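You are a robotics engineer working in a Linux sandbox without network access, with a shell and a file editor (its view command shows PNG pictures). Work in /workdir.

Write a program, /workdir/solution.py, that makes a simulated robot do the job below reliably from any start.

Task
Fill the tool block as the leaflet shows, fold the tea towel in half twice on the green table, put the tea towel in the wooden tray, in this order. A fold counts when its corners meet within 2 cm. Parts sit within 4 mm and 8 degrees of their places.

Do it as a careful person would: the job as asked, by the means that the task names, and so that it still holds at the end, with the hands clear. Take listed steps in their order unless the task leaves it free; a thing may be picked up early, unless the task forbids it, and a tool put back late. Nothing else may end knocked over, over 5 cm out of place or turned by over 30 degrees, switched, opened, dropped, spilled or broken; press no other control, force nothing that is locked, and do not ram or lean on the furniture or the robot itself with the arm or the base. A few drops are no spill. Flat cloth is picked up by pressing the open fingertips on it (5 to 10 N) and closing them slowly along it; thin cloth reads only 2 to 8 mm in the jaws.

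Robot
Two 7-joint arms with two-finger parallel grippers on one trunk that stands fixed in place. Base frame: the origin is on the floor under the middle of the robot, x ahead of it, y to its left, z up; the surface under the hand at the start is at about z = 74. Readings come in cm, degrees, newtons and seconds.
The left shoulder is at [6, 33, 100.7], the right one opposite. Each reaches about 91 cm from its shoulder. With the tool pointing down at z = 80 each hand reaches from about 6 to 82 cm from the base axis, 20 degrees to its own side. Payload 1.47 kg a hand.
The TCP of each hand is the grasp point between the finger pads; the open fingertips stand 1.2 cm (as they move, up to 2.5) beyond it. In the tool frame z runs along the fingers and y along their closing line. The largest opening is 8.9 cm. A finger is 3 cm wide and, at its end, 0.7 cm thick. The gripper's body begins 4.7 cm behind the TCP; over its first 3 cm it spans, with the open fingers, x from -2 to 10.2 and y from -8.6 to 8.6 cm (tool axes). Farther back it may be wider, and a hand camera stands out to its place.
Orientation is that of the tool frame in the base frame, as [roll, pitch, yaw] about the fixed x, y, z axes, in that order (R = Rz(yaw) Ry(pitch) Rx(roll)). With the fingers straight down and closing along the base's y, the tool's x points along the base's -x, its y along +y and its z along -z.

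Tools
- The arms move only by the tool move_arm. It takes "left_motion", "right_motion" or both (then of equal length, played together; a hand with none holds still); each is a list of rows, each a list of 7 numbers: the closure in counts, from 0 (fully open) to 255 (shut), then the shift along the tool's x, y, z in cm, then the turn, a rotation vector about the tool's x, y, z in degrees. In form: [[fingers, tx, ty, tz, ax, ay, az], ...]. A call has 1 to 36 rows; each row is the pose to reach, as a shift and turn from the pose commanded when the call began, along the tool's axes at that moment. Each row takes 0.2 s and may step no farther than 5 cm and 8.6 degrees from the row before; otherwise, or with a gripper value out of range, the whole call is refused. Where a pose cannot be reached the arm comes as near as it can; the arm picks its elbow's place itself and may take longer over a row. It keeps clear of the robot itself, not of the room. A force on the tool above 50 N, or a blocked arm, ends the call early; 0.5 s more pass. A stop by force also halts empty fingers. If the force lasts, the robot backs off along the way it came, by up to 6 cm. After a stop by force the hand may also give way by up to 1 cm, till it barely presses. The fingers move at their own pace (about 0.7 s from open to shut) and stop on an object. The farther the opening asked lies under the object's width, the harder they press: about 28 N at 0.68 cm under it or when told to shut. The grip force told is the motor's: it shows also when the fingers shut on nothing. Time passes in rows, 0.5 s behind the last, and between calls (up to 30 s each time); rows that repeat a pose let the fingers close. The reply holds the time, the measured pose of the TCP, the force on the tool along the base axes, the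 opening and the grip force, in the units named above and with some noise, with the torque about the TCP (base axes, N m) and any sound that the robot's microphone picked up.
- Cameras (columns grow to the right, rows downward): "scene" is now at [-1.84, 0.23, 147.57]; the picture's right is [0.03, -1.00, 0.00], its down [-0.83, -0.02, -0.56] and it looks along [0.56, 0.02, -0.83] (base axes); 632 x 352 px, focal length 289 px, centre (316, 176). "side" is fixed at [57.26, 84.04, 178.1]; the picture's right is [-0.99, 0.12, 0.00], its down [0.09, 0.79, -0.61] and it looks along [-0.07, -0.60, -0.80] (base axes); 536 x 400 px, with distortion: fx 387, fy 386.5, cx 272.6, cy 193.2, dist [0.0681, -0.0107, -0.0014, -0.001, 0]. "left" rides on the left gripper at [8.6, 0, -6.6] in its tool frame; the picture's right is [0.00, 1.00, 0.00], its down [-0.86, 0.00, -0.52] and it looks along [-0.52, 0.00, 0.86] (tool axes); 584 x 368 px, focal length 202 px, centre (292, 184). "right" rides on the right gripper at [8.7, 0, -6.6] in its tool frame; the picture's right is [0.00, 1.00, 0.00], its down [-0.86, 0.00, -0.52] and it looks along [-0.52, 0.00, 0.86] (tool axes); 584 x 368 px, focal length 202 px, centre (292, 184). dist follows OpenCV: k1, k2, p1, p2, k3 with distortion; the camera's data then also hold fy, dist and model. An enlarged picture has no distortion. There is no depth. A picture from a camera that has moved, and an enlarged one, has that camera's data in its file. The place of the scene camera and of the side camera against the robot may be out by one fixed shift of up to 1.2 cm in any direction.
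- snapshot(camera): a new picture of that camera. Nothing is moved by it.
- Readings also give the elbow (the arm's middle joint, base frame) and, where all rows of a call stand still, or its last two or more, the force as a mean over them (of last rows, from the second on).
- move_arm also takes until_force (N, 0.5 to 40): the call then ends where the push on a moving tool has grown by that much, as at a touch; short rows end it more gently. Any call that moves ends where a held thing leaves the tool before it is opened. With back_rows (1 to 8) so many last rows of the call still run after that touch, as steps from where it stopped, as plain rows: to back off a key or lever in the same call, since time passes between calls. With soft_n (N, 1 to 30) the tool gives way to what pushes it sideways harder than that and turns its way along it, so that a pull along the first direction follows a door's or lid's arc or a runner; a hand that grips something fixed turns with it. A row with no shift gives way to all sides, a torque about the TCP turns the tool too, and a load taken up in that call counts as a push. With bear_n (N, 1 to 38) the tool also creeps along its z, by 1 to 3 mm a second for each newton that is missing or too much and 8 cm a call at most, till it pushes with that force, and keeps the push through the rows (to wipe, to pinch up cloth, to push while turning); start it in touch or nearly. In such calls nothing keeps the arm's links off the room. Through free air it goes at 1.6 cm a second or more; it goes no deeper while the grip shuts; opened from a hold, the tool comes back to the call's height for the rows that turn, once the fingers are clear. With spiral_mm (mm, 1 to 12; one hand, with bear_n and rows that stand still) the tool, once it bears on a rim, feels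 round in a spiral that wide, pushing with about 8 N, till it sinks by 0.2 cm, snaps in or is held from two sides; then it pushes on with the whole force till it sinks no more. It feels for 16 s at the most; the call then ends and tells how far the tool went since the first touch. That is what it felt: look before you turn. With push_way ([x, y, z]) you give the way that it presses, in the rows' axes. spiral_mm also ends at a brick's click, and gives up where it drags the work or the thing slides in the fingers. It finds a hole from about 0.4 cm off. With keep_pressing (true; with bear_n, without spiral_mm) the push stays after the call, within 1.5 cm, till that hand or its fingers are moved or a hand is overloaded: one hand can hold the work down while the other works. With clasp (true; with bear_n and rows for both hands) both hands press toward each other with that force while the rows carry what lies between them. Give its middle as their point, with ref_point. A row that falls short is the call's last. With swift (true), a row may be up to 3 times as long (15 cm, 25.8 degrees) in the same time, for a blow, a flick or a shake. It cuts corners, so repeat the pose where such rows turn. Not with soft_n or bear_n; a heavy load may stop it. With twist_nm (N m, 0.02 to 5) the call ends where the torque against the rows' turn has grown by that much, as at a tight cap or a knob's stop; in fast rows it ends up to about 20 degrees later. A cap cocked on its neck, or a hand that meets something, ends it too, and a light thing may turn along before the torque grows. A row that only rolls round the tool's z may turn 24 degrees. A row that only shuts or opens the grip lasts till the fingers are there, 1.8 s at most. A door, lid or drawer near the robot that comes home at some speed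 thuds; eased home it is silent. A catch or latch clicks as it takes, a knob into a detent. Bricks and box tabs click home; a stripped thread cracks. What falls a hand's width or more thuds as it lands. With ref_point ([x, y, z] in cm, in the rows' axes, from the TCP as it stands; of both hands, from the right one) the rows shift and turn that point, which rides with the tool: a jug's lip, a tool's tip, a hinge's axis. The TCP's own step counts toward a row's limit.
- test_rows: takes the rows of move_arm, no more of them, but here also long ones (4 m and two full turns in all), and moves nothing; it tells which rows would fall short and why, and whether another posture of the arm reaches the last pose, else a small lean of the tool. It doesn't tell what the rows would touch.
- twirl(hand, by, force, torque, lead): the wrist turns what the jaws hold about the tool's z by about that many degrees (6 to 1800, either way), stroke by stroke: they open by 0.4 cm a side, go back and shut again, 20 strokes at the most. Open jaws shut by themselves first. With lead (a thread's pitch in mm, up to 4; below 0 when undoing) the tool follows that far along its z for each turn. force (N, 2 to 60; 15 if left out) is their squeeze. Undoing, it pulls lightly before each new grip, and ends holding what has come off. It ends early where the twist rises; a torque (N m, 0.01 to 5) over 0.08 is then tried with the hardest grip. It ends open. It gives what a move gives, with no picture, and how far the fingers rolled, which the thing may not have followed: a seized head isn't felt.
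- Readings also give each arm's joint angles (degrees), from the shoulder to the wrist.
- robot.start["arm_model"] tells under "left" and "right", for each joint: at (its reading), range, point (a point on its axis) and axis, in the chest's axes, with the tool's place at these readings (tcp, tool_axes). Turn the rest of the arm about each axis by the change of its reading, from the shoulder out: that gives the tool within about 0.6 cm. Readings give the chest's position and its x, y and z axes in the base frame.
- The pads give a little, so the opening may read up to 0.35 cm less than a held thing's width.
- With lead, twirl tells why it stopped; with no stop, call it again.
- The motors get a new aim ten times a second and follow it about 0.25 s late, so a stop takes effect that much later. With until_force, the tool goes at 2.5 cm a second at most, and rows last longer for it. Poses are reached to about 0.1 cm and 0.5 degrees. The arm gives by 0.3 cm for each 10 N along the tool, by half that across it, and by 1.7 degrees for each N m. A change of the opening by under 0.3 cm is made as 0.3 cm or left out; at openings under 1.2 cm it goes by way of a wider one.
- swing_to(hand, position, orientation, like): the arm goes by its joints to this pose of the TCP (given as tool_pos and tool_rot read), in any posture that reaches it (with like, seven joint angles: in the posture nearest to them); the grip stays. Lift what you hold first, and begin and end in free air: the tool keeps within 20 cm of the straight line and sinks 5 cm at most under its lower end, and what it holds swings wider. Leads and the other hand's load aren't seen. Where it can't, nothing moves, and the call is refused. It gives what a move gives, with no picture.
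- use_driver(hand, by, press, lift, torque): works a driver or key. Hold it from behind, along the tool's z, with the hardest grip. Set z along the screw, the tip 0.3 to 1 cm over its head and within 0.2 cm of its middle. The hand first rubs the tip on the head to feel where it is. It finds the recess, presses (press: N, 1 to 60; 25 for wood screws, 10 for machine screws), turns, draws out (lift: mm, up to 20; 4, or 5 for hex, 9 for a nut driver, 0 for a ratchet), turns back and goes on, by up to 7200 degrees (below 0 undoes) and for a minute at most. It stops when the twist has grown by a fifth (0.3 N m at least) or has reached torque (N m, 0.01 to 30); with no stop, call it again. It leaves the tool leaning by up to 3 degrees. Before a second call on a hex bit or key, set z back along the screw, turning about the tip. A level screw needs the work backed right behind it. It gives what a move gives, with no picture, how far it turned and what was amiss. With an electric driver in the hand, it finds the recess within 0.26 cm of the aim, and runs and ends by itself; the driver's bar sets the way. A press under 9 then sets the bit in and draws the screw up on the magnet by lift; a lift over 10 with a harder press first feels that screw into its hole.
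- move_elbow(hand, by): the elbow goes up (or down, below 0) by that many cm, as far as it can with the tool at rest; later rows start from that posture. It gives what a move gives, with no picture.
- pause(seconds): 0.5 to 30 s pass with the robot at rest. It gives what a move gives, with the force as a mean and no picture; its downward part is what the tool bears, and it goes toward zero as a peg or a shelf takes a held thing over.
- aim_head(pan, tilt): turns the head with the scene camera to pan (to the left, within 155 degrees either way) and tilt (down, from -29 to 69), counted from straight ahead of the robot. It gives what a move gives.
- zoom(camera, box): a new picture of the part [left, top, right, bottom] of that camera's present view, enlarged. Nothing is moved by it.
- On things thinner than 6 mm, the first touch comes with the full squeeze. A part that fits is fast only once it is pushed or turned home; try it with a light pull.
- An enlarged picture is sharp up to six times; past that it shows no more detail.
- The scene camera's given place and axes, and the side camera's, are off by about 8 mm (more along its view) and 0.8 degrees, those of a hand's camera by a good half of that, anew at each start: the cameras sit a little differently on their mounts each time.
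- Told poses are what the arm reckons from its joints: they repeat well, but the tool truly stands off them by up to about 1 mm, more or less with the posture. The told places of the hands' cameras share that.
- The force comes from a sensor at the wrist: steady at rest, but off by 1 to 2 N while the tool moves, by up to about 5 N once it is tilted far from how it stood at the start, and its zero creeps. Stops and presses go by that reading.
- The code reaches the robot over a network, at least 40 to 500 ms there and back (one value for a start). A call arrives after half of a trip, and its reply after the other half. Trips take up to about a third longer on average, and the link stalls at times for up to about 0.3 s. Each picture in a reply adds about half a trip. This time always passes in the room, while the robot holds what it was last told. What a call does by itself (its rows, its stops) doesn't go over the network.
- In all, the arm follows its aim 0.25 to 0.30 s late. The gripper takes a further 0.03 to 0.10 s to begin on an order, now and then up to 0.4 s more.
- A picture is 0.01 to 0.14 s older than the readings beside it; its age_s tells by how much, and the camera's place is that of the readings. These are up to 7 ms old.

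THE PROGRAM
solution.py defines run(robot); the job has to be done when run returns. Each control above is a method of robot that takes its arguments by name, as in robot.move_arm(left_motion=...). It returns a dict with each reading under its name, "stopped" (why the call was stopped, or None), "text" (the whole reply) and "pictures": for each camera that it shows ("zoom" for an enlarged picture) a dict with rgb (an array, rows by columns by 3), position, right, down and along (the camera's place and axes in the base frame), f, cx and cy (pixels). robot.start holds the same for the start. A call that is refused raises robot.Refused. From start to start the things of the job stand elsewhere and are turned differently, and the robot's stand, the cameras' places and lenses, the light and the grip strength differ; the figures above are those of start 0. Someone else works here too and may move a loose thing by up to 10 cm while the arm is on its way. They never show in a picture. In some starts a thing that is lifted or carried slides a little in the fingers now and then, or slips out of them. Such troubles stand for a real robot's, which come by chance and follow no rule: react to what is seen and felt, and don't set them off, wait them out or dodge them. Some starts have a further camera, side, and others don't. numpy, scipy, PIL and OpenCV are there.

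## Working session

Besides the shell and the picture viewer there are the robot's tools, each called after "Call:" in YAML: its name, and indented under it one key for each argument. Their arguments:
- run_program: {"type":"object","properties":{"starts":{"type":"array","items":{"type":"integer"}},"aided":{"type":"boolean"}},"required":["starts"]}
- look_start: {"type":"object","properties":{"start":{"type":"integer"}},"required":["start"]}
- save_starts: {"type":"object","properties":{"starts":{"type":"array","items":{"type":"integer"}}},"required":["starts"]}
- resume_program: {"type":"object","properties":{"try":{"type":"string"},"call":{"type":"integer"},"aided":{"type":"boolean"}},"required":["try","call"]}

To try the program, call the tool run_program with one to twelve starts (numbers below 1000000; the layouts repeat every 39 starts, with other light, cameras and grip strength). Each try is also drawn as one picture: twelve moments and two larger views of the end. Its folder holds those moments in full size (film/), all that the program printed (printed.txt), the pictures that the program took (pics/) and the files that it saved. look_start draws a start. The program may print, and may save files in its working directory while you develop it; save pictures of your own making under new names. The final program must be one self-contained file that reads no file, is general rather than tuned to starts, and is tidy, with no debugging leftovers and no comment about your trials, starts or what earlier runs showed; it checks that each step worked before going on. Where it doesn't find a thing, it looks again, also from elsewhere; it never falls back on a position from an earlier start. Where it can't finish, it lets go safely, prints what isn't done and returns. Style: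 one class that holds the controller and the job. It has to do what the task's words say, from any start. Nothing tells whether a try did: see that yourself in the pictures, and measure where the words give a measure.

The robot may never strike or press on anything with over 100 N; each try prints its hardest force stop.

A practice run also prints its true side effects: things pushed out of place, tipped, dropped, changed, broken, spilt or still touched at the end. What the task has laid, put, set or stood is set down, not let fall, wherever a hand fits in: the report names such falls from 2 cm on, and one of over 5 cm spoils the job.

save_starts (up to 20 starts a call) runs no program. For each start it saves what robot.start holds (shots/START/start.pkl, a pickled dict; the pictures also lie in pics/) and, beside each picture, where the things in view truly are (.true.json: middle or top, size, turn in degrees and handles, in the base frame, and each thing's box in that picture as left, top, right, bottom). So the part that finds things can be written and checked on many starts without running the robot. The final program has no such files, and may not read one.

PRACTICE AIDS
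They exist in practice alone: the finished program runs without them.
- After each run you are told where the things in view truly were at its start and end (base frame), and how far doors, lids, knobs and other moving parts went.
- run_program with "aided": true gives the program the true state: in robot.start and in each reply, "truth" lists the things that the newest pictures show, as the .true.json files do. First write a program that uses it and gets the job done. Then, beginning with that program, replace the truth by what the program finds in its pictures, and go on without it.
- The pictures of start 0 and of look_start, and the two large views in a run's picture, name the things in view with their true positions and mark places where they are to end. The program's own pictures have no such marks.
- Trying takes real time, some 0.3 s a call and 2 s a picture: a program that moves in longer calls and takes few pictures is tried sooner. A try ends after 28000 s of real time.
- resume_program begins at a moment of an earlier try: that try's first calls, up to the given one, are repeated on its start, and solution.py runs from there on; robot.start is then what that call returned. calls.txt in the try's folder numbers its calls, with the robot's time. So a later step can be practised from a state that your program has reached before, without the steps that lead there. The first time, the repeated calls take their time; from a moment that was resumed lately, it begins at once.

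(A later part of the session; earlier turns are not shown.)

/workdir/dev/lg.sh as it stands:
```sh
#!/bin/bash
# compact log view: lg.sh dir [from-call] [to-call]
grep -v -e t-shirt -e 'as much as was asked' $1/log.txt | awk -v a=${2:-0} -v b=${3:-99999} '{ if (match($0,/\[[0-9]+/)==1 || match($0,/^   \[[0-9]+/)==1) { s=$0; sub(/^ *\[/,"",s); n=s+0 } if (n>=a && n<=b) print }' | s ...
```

```bash
cd /workdir && bash dev/lg.sh runs/108_start27389 255 | cut -c1-230; echo; bash dev/lg.sh runs/108_start27412 | grep -B7 -A3 "didn't go" | cut -c1-170 | head -50
```

```text
[260] load [.05 -.08 -.1] err [-.16 -.02 .08] yaw -141.0 tilt 0
[262] load [.04 -.04 -.07] err [-.08 -.18 .17] yaw -128.0 tilt 0
[263] let go at [60.98 -7.05 74.18]
[265] pick orange left yaw 4 lean 0 open 4.9
[268] swing left [-1. . 2. -. -1. . .]
[271] hover err [-.1 -.03 .] yaw -128.0 tilt 0
[277] load [-.03 -.01 .05] err [-.06 -.02 -.02] yaw -128.0 tilt 0
[279] block True [.16 -.01 -.29 -.12]
[281] load [. . .] err [-.08 -.06 -.04] yaw -122.0 tilt 0
[281] block True [.13 .02 -.32 -.1]
[283] block True [.15 .03 -.3 -.08]
[285] let go at [-.04 .04 -.07]
[287] seated err [-.06 -.06 .] yaw -121.0 tilt 0 
[287] look left [58. 39. 27. 11.] set()
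[291] look right [39. -2. 27. .] set()
[294] towel folds 0 sides [28.3 39.8 28.3 40.3] err [. -.7 .2 . -.6 -.4 -.7 -.7]
[296] swing right [-8. . 8. -. . . -.]
[302] pinch [] [.25, .28]
[303] drawn [1.1 -.4 .4 -.4] 2.8 T [-.8, .7]
[308] look right [35. -2. 27. .] set()
[311] towel folds 1 sides [14. 41.3 14.3 40.2] err [.1 -.6 -.7 -.7] miss [.1 .5 .8] [-.2 -.3 .3]
[316] pinch [] [.67]
[317] held .67
[320] look right [34. -13. 27. .] set()
[323] towel folds 2 sides [14.5 21.8 14.3 21.3] miss [.09 .4 .2] [.58 -2.08 .1] [.54 -1.18 1.1] MAX 2.53 top 2.3 tray err [.2 -.9 .8] off [-2. -26.4]
 [330] stopped: stopped in row 3 (right hand): the held thing left the tool; the commanded pose is now the measured one
[331] look right [41. -12. 27. .] set()
[335] towel folds 2 sides [15.2 21.1 14. 21.5] miss [.18 .51 .2] [.59 -1.98 .] [.55 -1.08 1.] MAX 2.53 top 2.2 tray err [.2 -1.1 .8] off [-9.8 -24.9]
[335] tray [. . 68.2]
[337] swing right [-1. -. 1. . . -. -.]
[345] look right [41. -12. 27. .] set()
[348] towel folds 2 sides [15. 21.1 14. 21.7] miss [.18 .51 .2] [.59 -1.98 .] [.55 -1.08 1.] MAX 2.53 top 2.2 tray err [.2 -1. 1.] off [-26.6 .8]
 [351] stopped: stopped in row 5 (right hand): the force on the tool passed its limit at 50 N (the readings are from after the stop); the commanded pose is now the measured one
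[352] pinch [] [3.81]
!! Trying again: the fingertips don't rest on the towel.
[354] look right [41. -12. 27. .] set()
[357] towel folds 2 sides [15. 21.1 14. 21.5] miss [.18 .51 .2] [.59 -1.98 .] [.55 -1.08 1.] MAX 2.53 top 2.2 tray err [.1 -.9 1.] off [-26.9 .7]
[362] pinch [] [.11]
!! Trying again: the towel didn't come along (the fingers are empty).
[365] look right [41. -12. 27. .] set()
[368] towel folds 2 sides [14.8 21.6 14.3 21.1] miss [.1 .4 .2] [.88 -1.91 .] [.6 -.21 1.3] MAX 2.44 top 2.0 tray err [.1 -.9 1.] off [-24. .1]
[370] swing right [1. . -1. -. -. . .]
 [376] stopped: stopped in row 3 (right hand): the held thing left the tool; the commanded pose is now the measured one
[377] look right [41. -12. 27. .] set()
[381] towel folds 2 sides [15. 21.3 14.3 21.3] miss [.17 .41 .2] [.85 -1.94 .] [.62 -.25 1.2] MAX 2.46 top 2.1 tray err [.3 -1.1 1.] off [-28. 1.]
[383] swing right [1. 1. -. -. -1. -. 1.]
[388] pinch [] [.39]
[389] held .2
[391] held .2
[393] look right [41. -36. 27. .] set()
[396] towel folds 2 sides [14.1 21.6 13.8 20.3] miss [.2 .3 .2] [1.26 -2.32 .] [.61 .49 1.3] MAX 3.17 top 2.9 tray err [-.3 -.5 1.] off [.3 .4]
[396] tray [.1 -. -68.2]
[404] look right [41. -36. 27. .] set()
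[407] towel folds 2 sides [20.4 14. 20.5 14.2] miss [.17 .36 .2] [1.27 -2.25 .] [.62 .37 1.3] MAX 3.00 top 2.9 tray err [-.2 -.4 -.2] off [.2 .5]
!! The job is done.
[407] END real 1309 cpu 85

[102] PUSH [.11 -.02 -.03]
[103] SPIRAL time_s: 199.3 left_tool_pos: [59.8, 34.52, 85.3] left_tool_rot: [-179.7, 43.6, -162.2] left_ft_force: [.3, 1.5, 8.1] left_mean force: [-.46, -.23, 7.67] left
[103] SLID purple hand [-.33 .02 -.27] base [.04 .04 .42] tilt 5 exp 1 w 1.48 h 11
[105] PUSH [-.02 -.03 -.01]
[106] SPIRAL time_s: 219.5 left_tool_pos: [59.31, 33.95, 85.0] left_tool_rot: [-179.5, 43.3, -166.0] left_ft_force: [1.1, .0, 7.1] left_mean force: [-.19, -.3, 7.67] left
[106] SLID purple hand [-.25 . -.19] base [.05 .02 .31] tilt 5 exp 1 w 1.48 h 11
[108] PUSH [.14 -.06 -.01]
!! Trying again: the brush didn't go into its hole.
[111] block True [.19 .07 .2 .01]
[113] load [. . .] err [-.03 .01 -.72] yaw 110.0 tilt 3
[113] block True [.16 .07 .18 .]
[115] block True [.16 .04 .17 .01]
[118] PUSH [.05 -.02 -.03]
!! Trying again: the brush didn't go into its hole.
[121] load [. . .] err [-.05 -.62 .21] yaw -180.0 tilt 87
[122] let go at [-8.97 -10.93 .19]
[124] pick blue left yaw 85 lean -47 open 3.4
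```

```bash
cd /workdir; wc -l src/*.py; grep -n "mounts\|calib" runs/108_start27389/log.txt | head -20; grep -n "def calibrate" -A75 src/e_job.py src/d_arm.py src/c_find.py | head -150
```

```text
    97 src/a_head.py
   327 src/b_geo.py
   427 src/c_find.py
   265 src/d_arm.py
  1019 src/e_job.py
     4 src/z_tail.py
  2139 total
1:[15 p6 t29] mounts [ 0.02  0.11  0.08 -0.   -0.05 -0.33] [-0.54  0.04 -0.55  0.01  0.05  1.2 ] missing set()
src/e_job.py:246:    def calibrate(self, hand):
src/e_job.py-247-        """Finds how the hand's camera really sits, from the open fingers in its picture."""
src/e_job.py-248-        self.set_opening(hand, FULL_OPENING)
src/e_job.py-249-        for box in ([117, 130, 467, 350], [92, 110, 492, 362], [0, 0, 584, 368]):
src/e_job.py-250-            raw = self.robot.zoom(camera=hand, box=box)["pictures"]["zoom"]
src/e_job.py-251-            pic = develop(raw, self.eye(hand), np.zeros(6), self.balance[hand])
src/e_job.py-252-            mount = fit_mount(pic, self.pose(hand), self.width(hand))
src/e_job.py-253-            if mount is not None:
src/e_job.py-254-                self.mount[hand] = mount
src/e_job.py-255-                return True
src/e_job.py-256-        return False
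src/e_job.py-257-
src/e_job.py-258-    def picture(self, hand, raw=None):
src/e_job.py-259-        """A picture of the hand's camera, with the robot and the leaflet marked as not free."""
src/e_job.py-260-        raw = raw or self.robot.snapshot(camera=hand)["pictures"][hand]
src/e_job.py-261-        pic = develop(raw, self.eye(hand), self.mount[hand], self.balance[hand])
src/e_job.py-262-        self.balance[hand] = pic.balance
src/e_job.py-263-        for seen_hand in HANDS:
src/e_job.py-264-            position, axes = self.pose(seen_hand)
src/e_job.py-265-            pieces = hand_pieces(round(self.width(seen_hand), 1))
src/e_job.py-266-            for piece in pieces[:-3] if seen_hand == hand else pieces:
src/e_job.py-267-                pic.free *= 1 - silhouette(pic, position + piece @ axes.T, 0.1 if seen_hand == hand else 1.0)
src/e_job.py-268-        links = link_points(self.arms[OTHER[hand]], self.joints(OTHER[hand]))[0]
src/e_job.py-269-        for ends in zip(links, links[1:]):
src/e_job.py-270-            pic.free *= 1 - silhouette(pic, np.array(ends), LINK_RADIUS)
src/e_job.py-271-        return pic
src/e_job.py-272-
src/e_job.py-273-    def where(self, name):
src/e_job.py-274-        return self.seen[name].place
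src/e_job.py-275-
src/e_job.py-276-    def seat(self, colour):
src/e_job.py-277-        """Where the part's foot stands when it is home in its hole."""
src/e_job.py-278-        return place(self.where("block"), HOLES[colour] - KIND[colour].hole_depth * Z)
src/e_job.py-279-
src/e_job.py-280-    def remember(self, name, found, doubt, moved=False):
src/e_job.py-281-        """Keeps a sighting, unless an earlier one, still believed, was much surer."""
src/e_job.py-282-        if found is not None and (moved or name not in self.seen or doubt < 1.3 * self.seen[name].doubt):
src/e_job.py-283-            self.seen[name] = Record(place=found, doubt=doubt)
src/e_job.py-284-
src/e_job.py-285-    def lose(self, name, spot):
src/e_job.py-286-        """Notes that a thing has to be looked for, first from around this spot."""
src/e_job.py-287-        if name in self.seen:
src/e_job.py-288-            self.seen[name].doubt = np.inf
src/e_job.py-289-        hand = "left" if spot[1] > -8 else "right"
src/e_job.py-290-        outward = heading(spot - self.arms[hand].points[0])
src/e_job.py-291-        for back, height, aside in ((3, 21, 0), (3, 17, 55), (3, 17, -55), (14, 20, 0), (-9, 20, 0), (4, 19, 160)):
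src/e_job.py-292-            x, y = spot[:2] - back * turn(Z, outward)[:2, 0]
src/e_job.py-293-            self.leads.append((hand, x, y, height, outward + aside * self.arms[hand].side))
src/e_job.py-294-
src/e_job.py-295-    def without_parts(self, pic, hand):
src/e_job.py-296-        """The picture with the seated parts and the hand's load marked as not free."""
src/e_job.py-297-        clouds = [part_points(colour, self.seat(colour), Z) for colour in self.seated]
src/e_job.py-298-        if self.load[hand]:
src/e_job.py-299-            (position, axes), load = self.pose(hand), self.load[hand]
src/e_job.py-300-            clouds.append(position + part_points(load.colour, load.foot, load.axis) @ axes.T)
src/e_job.py-301-        return covered(pic, clouds, 0.1)
src/e_job.py-302-
src/e_job.py-303-    def note_block(self, pic, hand):
src/e_job.py-304-        """Finds the block where it was, else anywhere in the picture; tells whether it did."""
src/e_job.py-305-        pose, moved = None, False
src/e_job.py-306-        if "block" in self.seen:
src/e_job.py-307-            pose = fit_block(self.without_parts(pic, hand), self.where("block"))
src/e_job.py-308-        if pose is None:
src/e_job.py-309-            pose = search_block(pic, partial(self.before_leaflet, pic))
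src/e_job.py-310-            pose = None if pose is None else fit_block(pic, pose)
src/e_job.py-311-            moved = pose is not None and "block" in self.seen and norm((pose - self.where("block"))[:2]) > 2
src/e_job.py-312-        if pose is None:
src/e_job.py-313-            return False
src/e_job.py-314-        self.remember("block", pose, max(norm(place(pose, Z) - pic.origin), 28), moved)
src/e_job.py-315-        return True
src/e_job.py-316-
src/e_job.py-317-    def before_leaflet(self, pic, points):
src/e_job.py-318-        """Which points on the table the leaflet doesn't hide in this picture."""
src/e_job.py-319-        points = np.asarray(points)[..., :2]
src/e_job.py-320-        if "leaflet" not in self.seen or not points.size:
src/e_job.py-321-            return np.ones(points.shape[:-1], bool)
```

```bash
cd /workdir; cat src/a_head.py src/b_geo.py
```

```text
"""Fill the tool block, fold the tea towel twice and lay it in the wooden tray.

Lengths are in cm and angles in degrees (joint angles in radians). Places are in the base frame,
unless they are said to be in the hand's frame or in a thing's own. A hand pose is a pair
(position, rotation matrix); the pose of a thing that stands on the table is (x, y, yaw).
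"""
from collections import Counter
from functools import lru_cache, partial
from itertools import compress, cycle, islice, product
from types import SimpleNamespace as Record

import cv2
import numpy as np
from scipy import ndimage
from scipy.optimize import least_squares
from scipy.spatial.transform import Rotation

X, Y, Z = np.eye(3)
DOWN = np.diag([-1.0, 1.0, -1.0])
HANDS = ("left", "right")
OTHER = {"left": "right", "right": "left"}
FULL_OPENING = 8.9
LIFT = 2.5
LINK_RADIUS = 7.0
STRETCHED = np.radians(36)
TABLE = 74.0
TABLE_SIZE = (78.0, 118.0)

# The leaflet: each part goes into the hole with the ring of its own colour. First the tools,
# handle down and flat heads in line with the row, then the vials, cap up.
TOOLS = {"red": "spade", "blue": "rake", "yellow": "tamper", "purple": "brush", "pink": "dibber"}
VIALS = {"grey": "gravel vial", "orange": "sand vial", "black": "charcoal vial",
         "white": "chalk vial", "brown": "bark vial"}
NAMES = {**TOOLS, **VIALS}
PALE = {"grey", "white"}
FLAT_HEADS = ("red", "blue", "purple")
TOOL = Record(radius=0.75, outline=0.77, length=15.2, handle=8.4, hole_depth=3.2, ring=1.385, row=2.65,
              grip=5.8, gap=0.13, slide=3.5, hover=5.0, release=1.3)
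VIAL = Record(radius=1.5, length=6.0, filling=1.33, cap_radius=1.37, cap=1.2, hole_depth=1.6, ring=2.09, row=-1.75,
              grip=3.4, gap=0.45, slide=1.9, hover=5.5, release=0.55)
KIND = {**dict.fromkeys(TOOLS, TOOL), **dict.fromkeys(VIALS, VIAL)}
BLOCK_SIZE = np.array([24.0, 9.2, 4.0])
HOLES = {colour: np.array([4.7 * (i % 5 - 2), kind.row, BLOCK_SIZE[2]])
         for i, (colour, kind) in enumerate(KIND.items())}
LEAFLET_SIZE = np.array([19.3, 42.0, 26.5])
TRAY_SIZE = np.array([26.0, 20.0, 2.8])
TRAY_FLOOR = 0.5
TRAY_WALL = 0.8
TRAY_GRIP = np.array([0, 9.6, 1.7])
TOWEL_SIZE = np.array([40.3, 28.1])
FOLDED_SIZES = np.array([TOWEL_SIZE, (40.3, 14.4), (20.3, 14.6)])

# Cloth is pinched by an edge. The inner fingertip pins it, so far in (bite), while the outer one
# comes along the table and turns the edge up. For each number of folds: the bite, and how high
# the inner fingertip then stands on the layers.
PINCHES = (Record(bite=4.0, step=0.0), Record(bite=4.0, step=0.21), Record(bite=2.3, step=0.42))
PINCH_PRESS = 7
INSET = 6.0
RELEASE = 4.2
BERTH = 28.5

# Strokes that lay the turned-up edge flat again, best first: their reach and the hand's tilt.
STROKES = ((7, 0), (7, 15), (7, 30), (6.3, 30), (5.5, 30), (4, 30))

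# The way over the tray's rim: shares of its length, and heights above the table.
CROSSING = ((0.03, 3), (0.12, 5.5), (0.65, 5.5), (0.9, 4.2), (1, 2.5))

# Places from which a hand looks over the table: x, y, height above the table and yaw.
VIEWPOINTS = (("left", 42, 32, 28, 10), ("right", 38, -28, 32, -5), ("left", 56, 8, 26, -5),
              ("right", 56, -18, 26, 0), ("left", 36, 4, 34, -10), ("left", 56, 46, 26, 25),
              ("right", 54, -36, 26, -30), ("right", 66, -8, 24, 5), ("left", 40, 20, 24, 90),
              ("right", 42, -8, 24, -90), ("left", 44, 40, 24, 170), ("right", 44, -20, 24, -170))

# Colours, with the table's green as the white balance: hue (None for greys) and its tolerance,
# range of saturation, range of log brightness against the table nearby.
COLOURS = {
    "green": (-131, 30, (0.13, 0.6), (-1.2, 0.6)),
    "red": (-5, 15, (0.44, 3.0), (-1.8, 0.7)),
    "blue": (126, 22, (0.28, 3.0), (-1.8, 0.8)),
    "yellow": (-79, 9, (0.50, 3.0), (-1.0, 0.9)),
    "purple": (62, 19, (0.28, 3.0), (-1.8, 0.8)),
    "pink": (25, 15, (0.22, 0.9), (-0.9, 1.0)),
    "orange": (-61, 10, (0.50, 1.8), (-0.6, 0.8)),
    "brown": (-36, 18, (0.16, 0.9), (-1.4, 0.15)),
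    "grey": (None, 0, (-1, 0.11), (-0.24, 0.5)),
    "white": (None, 0, (-1, 0.11), (0.5, 2.0)),
    "black": (None, 0, (-1, 0.16), (-4.0, -0.24)),
    "colourless": (None, 0, (-1, 0.22), (-4.0, 2.0)),
    "wood": (-55, 14, (0.24, 0.9), (-1.3, 0.7)),
    "paper": (None, 0, (-1, 0.15), (0.0, 2.0)),
    "stripe": (-6, 26, (0.08, 1.0), (-0.6, 1.0)),
}
NEUTRAL = np.array([0.19, 0.22], np.float32)

# Views from above share one grid over everything within reach: rows along x, columns along y.
CELL = 0.25
GRID = np.stack(np.meshgrid(np.arange(15, 115, CELL), np.arange(-85, 75, CELL), indexing="ij"), axis=-1)


# ------------------------------------------------------------------------------------- geometry

def unit(v):
    v = np.asarray(v, float)
    return v / (np.linalg.norm(v, axis=-1, keepdims=True) + 1e-12)


def norm(v):
    return float(np.linalg.norm(v))


def turn(axis, degrees):
    return Rotation.from_rotvec(unit(axis) * np.radians(degrees)).as_matrix()


def turn_between(a, b):
    """The rotation vector (radians, base axes) that takes orientation a to b."""
    return cv2.Rodrigues(b @ a.T)[0].ravel()


def heading(v):
    return float(np.degrees(np.arctan2(v[1], v[0])))


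def wrap(angle, period=360):
    return (angle + period / 2) % period - period / 2


def hand_axes(yaw, lean=0.0):
    """Fingers down; at yaw 0 the camera is on the robot's side, and the wrist leans its way."""
    return turn(Z, yaw) @ turn(Y, -lean) @ DOWN


def shifted(pose, shift):
    return pose[0] + shift, pose[1]


def between(a, b, step, degrees, count=None):
    """Poses on the straight way from a (left out) to b."""
    spin = turn_between(a[1], b[1])
    count = count or int(max(norm(b[0] - a[0]) / step, np.degrees(norm(spin)) / degrees)) + 1
    return [(a[0] + (b[0] - a[0]) * t, cv2.Rodrigues(spin * t)[0] @ a[1])
            for t in np.arange(1, count + 1) / count]


def place(pose, own):
    """Points of a thing that stands on the table, from its own frame to the base frame."""
    return np.asarray(own, float) @ turn(Z, pose[2]).T + [pose[0], pose[1], TABLE]


def within_footprint(pose, size, points, margin=0.0):
    own = (np.asarray(points)[..., :2] - pose[:2]) @ turn(Z, pose[2])[:2, :2]
    return (abs(own) < size[:2] / 2 + margin).all(axis=-1)


def is_near(pose, other, tolerances):
    return (abs(pose - other) < tolerances).all()


def box_corners(size):
    return np.array(list(product((-0.5, 0.5), (-0.5, 0.5), (0, 1)))) * size


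def solid(centre, axes, half, margin=0.0, round_=False):
    """An obstacle: a box, or a cylinder about its third axis."""
    return Record(centre=np.asarray(centre, float), axes=axes, half=np.asarray(half, float),
                  margin=margin, round=round_, extent=norm(half) + margin)


def distance_to(body, points):
    own = abs((points - body.centre) @ body.axes)
    if body.round:
        out = np.stack([np.hypot(own[..., 0], own[..., 1]), own[..., 2]], axis=-1) - body.half[1:]
    else:
        out = own - body.half
    return np.linalg.norm(np.maximum(out, 0), axis=-1) + np.minimum(out.max(axis=-1), 0) - body.margin


def frame_along(axis):
    """Axes whose third is the given one and whose first is level."""
    flat = unit(np.cross(axis, Z)) if abs(axis[2]) < 0.99 else unit(np.cross(Y, axis))
    return np.stack([flat, np.cross(axis, flat), axis], axis=1)


def part_solids(colour, foot, frame, margin=0.0):
    kind, axis = KIND[colour], frame[:, 2]
    if kind is VIAL:
        spans = [(0, kind.length - kind.cap, kind.radius, None), (0, kind.length, kind.cap_radius, None)]
    else:
        head = (1.2, 0.35) if colour in FLAT_HEADS else (0.7, None)
        spans = [(0, kind.handle, kind.radius, None), (kind.handle, 12, 0.4, None), (11.6, kind.length, *head)]
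    return [solid(foot + axis * (a + b) / 2, frame, (r, thick or r, (b - a) / 2), margin, thick is None)
            for a, b, r, thick in spans]


def fingertip(width):
    """How far the fingertips stand beyond the TCP at this opening."""
    return np.sqrt(5.5 ** 2 - (np.clip(width, 0, FULL_OPENING) / 2 - 0.85) ** 2) - 3.02


@lru_cache(maxsize=None)
def hand_pieces(width):
    """Points on the hand's convex pieces, in its own frame; the last three are its camera."""
    t, w = fingertip(width), width / 2
    wide, bend = 5.5 + 0.35 * width, t - 7 - 0.11 * width
    finger = [((-1.55, 1.55, w, w + 0.7, t), (-1.6, 1.6, w, w + 0.7, t - 4.3)),
              ((-1.0, 1.0, w + 0.7, w + 1.3, t - 0.9), (-1.0, 1.0, w + 0.7, w + 1.3, t - 4.3)),
              ((-1.5, 1.5, w + 0.5, w + 1.7, t - 3.7), (-1.5, 1.5, w + 0.5, w + 2.0, t - 5.1)),
              ((-1.5, 1.5, w + 0.5, w + 2.0, t - 5.1), (-1.5, 1.5, 1.3, 2.7, -7.6)),
              ((-0.7, 0.7, w + 0.8, w + 2.0, t - 4.1), (-0.7, 0.7, wide - 1.8, wide, bend)),
              ((-0.7, 0.7, wide - 1.8, wide, bend), (-0.7, 0.7, 3.0, 5.2, -9.0))]
    shapes = [[(x0, x1, side * y0, side * y1, z) for x0, x1, y0, y1, z in piece]
              for side in (-1, 1) for piece in finger]
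    shapes += [((-2.4, 2.4, -5.2, 5.2, -4.7), (-3.7, 3.7, -5.0, 5.0, -15.0)),
               ((-3.8, 3.8, -5.3, 5.3, -15.0), (-3.8, 3.8, -5.3, 5.3, -18.0)),
               ((9.0, 10.2, -1.5, 1.5, -6.1), (7.2, 11.2, -1.5, 1.5, -8.0)),
               ((7.2, 11.2, -1.5, 1.5, -8.0), (8.2, 9.4, -1.5, 1.5, -10.1)),
               ((7.6, 9.2, -0.6, 0.6, -8.6), (2.8, 4.4, -0.6, 0.6, -12.3))]
    pieces = []
    for ends in shapes:
        corners = np.array([[[(x, y, e[4]) for x in e[:2]] for y in e[2:4]] for e in ends])
        counts = [int(np.linalg.norm(np.diff(corners, axis=k), axis=-1).max() / 0.9) + 2 for k in range(3)]
        points = ndimage.zoom(corners, [n / 2 for n in counts] + [1], order=1, mode="nearest")
        shell = np.ones(counts, bool)
        shell[1:-1, 1:-1, 1:-1] = False
        pieces.append(points[shell])
    return pieces


def finger_outline(width):
    """The edges of the fingertips that a hand's camera sees against the background."""
    t, rows = fingertip(width), []
    lines = (((1.0, 0, t), (-1.0, 0, t), (0, -1, 0), 10),
             ((-1.49, 0, t - 0.6), (-1.49, 0, t - 2.8), (0, -1, 0), 10),
             ((1.54, 0.7, t - 1.1), (1.54, 0.7, t - 0.5), (0, 1, 0), 6),
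             ((1.54, 0.58, t - 0.1), (1.54, 0.38, t - 0.1), (1, 0, 1), 5))
    for side, (a, b, out, count) in product((-1, 1), lines):
        for point in np.linspace(a, b, count) + Y * width / 2:
            rows.append(np.array([point, unit(np.subtract(b, a)), out]) * (1, side, 1))
    return np.moveaxis(rows, 1, 0)


def arc_outline(centre, frame, radius, angles, bulge=0.0):
    """Points, tangents and outward ways of an arc about the frame's third axis."""
    a = np.radians(angles)[:, None]
    out = np.cos(a) * frame[:, 0] + np.sin(a) * frame[:, 1]
    return np.array([centre + radius * out, np.cross(frame[:, 2], out), out + bulge * frame[:, 2]])


def cylinder_outline(eye, foot, axis, radius, length, sides, ends=(0.0, 0.0), span=70):
    """A cylinder's outline from eye: its sides at the given heights, then both its ends."""
    height = (eye - foot) @ axis
    toward = eye - foot - height * axis
    frame = np.stack([unit(toward), np.cross(axis, unit(toward)), axis], axis=1)
    graze = np.degrees(np.arccos(min(1.0, radius / max(norm(toward), 1e-6))))
    rim = arc_outline(foot, frame, radius, np.array([-graze, graze]))
    pieces = [np.array([rim[0] + s * axis, [axis, axis], rim[2]]) for s in sides]
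    for level, way, chamfer in ((0.0, -1, ends[0]), (length, 1, ends[1])):
        middle = 180 if (height - level) * way > 0 else 0
        angles = middle + np.linspace(-span, span, 15)
        pieces.append(arc_outline(foot + level * axis, frame, radius - chamfer, angles, way))
    return np.concatenate(pieces, axis=1)


# ------------------------------------------------------------------------------------- pictures

def develop(raw, eye, mount, balance=None):
    """A picture taken from eye, with its camera corrected by mount, and its hue, saturation and brightness."""
    axes = np.array([raw["right"], raw["down"], raw["along"]], float)
    pic = Record(origin=eye + mount[:3] @ axes, f=raw["f"], maps={}, views={},
                 axes=Rotation.from_rotvec(mount[3:], degrees=True).as_matrix() @ axes,
                 centre=np.array([raw["cx"], raw["cy"]]) - 0.5)
    pic.rgb = cv2.GaussianBlur(raw["rgb"].astype(np.float32), (0, 0), 0.6) + 2
    pic.free = np.ones(pic.rgb.shape[:2], np.float32)
    r, g, b = np.moveaxis(pic.rgb, 2, 0)
    green = (g * g > 1.28 * r * b) & (r > 0.7 * b) & (r < 1.8 * b) & (g > 35)
    if green.mean() > 0.05 or (balance is None and green.any()):
        balance = np.median(pic.rgb[green], axis=0)
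    pic.balance = np.array([90.0, 105.0, 80.0]) if balance is None else balance
    pic.log = np.log(pic.rgb / pic.balance).astype(np.float32)
    chroma = pic.log[..., [0, 2]] - pic.log[..., 1:2] - NEUTRAL
    pic.hue = np.degrees(np.arctan2(chroma[..., 1], chroma[..., 0]))
    pic.saturation = np.linalg.norm(chroma, axis=2)
    level = pic.log.mean(axis=2)
    lit = (green & (level > -0.7)).astype(np.float32)
    total, weight = (cv2.GaussianBlur(m[::8, ::8], (0, 0), min(pic.f / 70, 12)) for m in (level * lit, lit))
    pic.brightness = level - cv2.resize(total / (weight + 0.01), level.shape[::-1])
    return pic


def project(pic, points):
    d = (np.asarray(points, float) - pic.origin) @ pic.axes.T
    return pic.centre + pic.f * d[..., :2] / np.maximum(d[..., 2:], 0.01)


def sample(image, pixels):
    """Bilinear samples of an image at an array of pixel places; 0 outside it."""
    flat = np.clip(pixels.reshape(-1, 2), -9999, 9999).astype(np.float32)
    count = len(flat)
    flat = np.vstack([flat, np.zeros((1024 - count % 1024, 2), np.float32)]).reshape(-1, 1024, 2)
    out = cv2.remap(image, flat, None, cv2.INTER_LINEAR).reshape((-1,) + image.shape[2:])
    return out[:count].reshape(pixels.shape[:-1] + image.shape[2:])


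def colour_map(pic, name, shade=0.0):
    """How well each pixel matches a colour, from 0 to 1; shade widens its range of brightness."""
    def within(value, limits, soft):
        return np.clip(0.5 + np.minimum(value - limits[0], limits[1] - value) / soft, 0, 1)

    if (name, shade) not in pic.maps:
        hue, spread, saturation, brightness = COLOURS[name]
        match = within(pic.saturation, saturation, 0.08)
        match *= within(pic.brightness, np.add(brightness, (-shade, shade)), 0.2)
        if hue is not None:
            match *= within(wrap(pic.hue - hue), (-spread, spread), 0.6 * spread)
        pic.maps[name, shade] = match.astype(np.float32)
    return pic.maps[name, shade]


def silhouette(pic, points, grow=0.0):
    """The pixels that a convex body covers, grown by so many cm."""
    mask = np.zeros(pic.free.shape, np.uint8)
    depth = (points - pic.origin) @ pic.axes[2]
    if (depth > 1.5).sum() > 2:
        pixels = np.clip(project(pic, points[depth > 1.5]), -5000, 5000)
        hull = cv2.convexHull(np.round(pixels).astype(np.int32))
        cv2.fillConvexPoly(mask, hull, 1)
        cv2.polylines(mask, [hull], True, 1, int(min(2 * grow * pic.f / depth[depth > 1.5].mean(), 200)) + 1)
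    return mask


def covered(pic, clouds, grow):
    """The same picture, with what convex bodies hide in it marked as not free."""
    free = pic.free.copy()
    for points in clouds:
        free *= 1 - silhouette(pic, points, grow)
    return Record(**{**vars(pic), "free": free})


def top_view(pic, image, height):
    """An image of the picture's size, laid out on GRID as if it all were at one height."""
    if height not in pic.views:
        pic.views[height] = project(pic, np.dstack([GRID, np.full(GRID.shape[:2], TABLE + height)]))
    return sample(image, pic.views[height])


def blobs(mask, least_area):
    """The connected areas of a mask on GRID, largest first, each as its points."""
    count, labels, stats, _ = cv2.connectedComponentsWithStats(mask.astype(np.uint8))
    order = sorted(range(1, count), key=lambda k: -stats[k, 4])
    return [GRID[labels == k] for k in order if stats[k, 4] * CELL ** 2 >= least_area]


def bounding_box(points):
    """The least rectangle round the points: (x, y, heading of its long side), length, width."""
    (x, y), (a, b), angle = cv2.minAreaRect(points.astype(np.float32))
    return np.array([x, y, angle if a >= b else angle - 90]), max(a, b) + CELL, min(a, b) + CELL


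def outline_pixels(pic, outline):
    """Where an outline's points lie in the picture, and the outward normals there."""
    points, tangents, outward = outline
    pixels = project(pic, points)
    along = unit(project(pic, points + 0.01 * tangents) - pixels)
    normal = np.stack([-along[..., 1], along[..., 0]], axis=-1)
    sign = np.sign(((project(pic, points + 0.01 * outward) - pixels) * normal).sum(axis=-1))
    return pixels, normal * sign[..., None]


def fit_outline(pic, model, start, spread, reaches, inside, prior=None):
    """Fits the outline model(x) to the picture's edges, looking less far for them each round.

    inside(pixels) tells how much those pixels look like the thing, and x is expected within
    spread of the prior. Returns x and, for each of the outline's points, whether an edge is there.
    """
    x, spread = np.array(start, float), np.array(spread, float)
    prior = x.copy() if prior is None else prior
    for reach in reaches:
        outline = model(x)
        pixels, normal = outline_pixels(pic, outline)
        scale = pic.f / np.maximum((outline[0] - pic.origin) @ pic.axes[2], 1)
        half = np.maximum(reach * scale, 2.0)
        steps = np.linspace(-1, 1, int(np.clip(4 * half.max(), 9, 61))) * half[:, None]
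        spots = pixels[:, None] + steps[..., None] * normal[:, None]
        side = normal[:, None] * np.clip(pic.f / 500, 0.8, 2.0)
        slope, jump = (np.linalg.norm(sample(image, spots + k * side) - sample(image, spots - k * side), axis=2)
                       for image, k in ((pic.rgb, 1), (pic.log, 2)))
        look = inside(spots - 2.2 * side) * (1 - 0.8 * inside(spots + 2.2 * side))
        free = np.minimum(sample(pic.free, spots + 3 * side), sample(pic.free, spots - 3 * side))
        score = slope * np.sqrt(look) * ((jump > 0.1) & (look > 0.25) & (free > 0.99))
        rows, best = np.arange(len(pixels)), np.clip(score.argmax(axis=1), 1, steps.shape[1] - 2)
        a, b, c = (slope[rows, best + k] for k in (-1, 0, 1))
        offset = np.clip(0.5 * (a - c) / np.minimum(a - 2 * b + c, -1e-6), -1.5, 1.5)
        edge = pixels + (steps[rows, best] + offset * (steps[:, 1] - steps[:, 0]))[:, None] * normal
        found, noise = score[rows, best] > 0, np.maximum(0.4, 0.12 * half)

        def misses(v):
            return ((project(pic, model(v)[0]) - edge) * normal).sum(axis=1) / noise

        def residuals(step):
            m = misses(x + step * spread)[found]
            return np.r_[np.sign(m) * np.sqrt(np.log1p(m ** 2)), (x - prior) / spread + step]

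        x = x + spread * least_squares(residuals, np.zeros(len(x)), max_nfev=12).x
    return x, found & (abs(misses(x)) * noise < np.maximum(2.5 * noise, 0.09 * scale))


def fit_mount(pic, hand_pose, width):
    """How the hand's camera sits off its told place, from the fingers in its picture."""
    own = finger_outline(width)
    outline = own @ hand_pose[1].T
    outline[0] += hand_pose[0]
    dark = np.clip((-0.3 - pic.log.mean(axis=2)) / 0.2, 0, 1) * (pic.saturation < 0.22)

    def model(x):
        spin = pic.axes.T @ Rotation.from_rotvec(x[3:], degrees=True).as_matrix() @ pic.axes
        return (outline[0] - pic.origin - x[:3] @ pic.axes) @ spin.T + pic.origin, outline[1], outline[2]

    shifts = np.array(list(product(*[np.arange(-r, r, 0.12) for r in (1.1, 1.1, 1.7)])))
    pixels = project(pic, outline[0] - (shifts @ pic.axes)[:, None])
    step = outline_pixels(pic, outline)[1] * pic.f / 80
    score = (sample(dark, pixels - step) - sample(dark, pixels + step)).mean(axis=1)
    x, found = fit_outline(pic, model, np.r_[shifts[score.argmax()], 0, 0, 0], (0.3, 0.3, 0.5, 0.08, 0.08, 0.3),
                           (0.2, 0.1, 0.05), lambda p: sample(dark, p), np.zeros(6))
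    return x if score.max() > 0.55 and found.mean() > 0.65 else None
```

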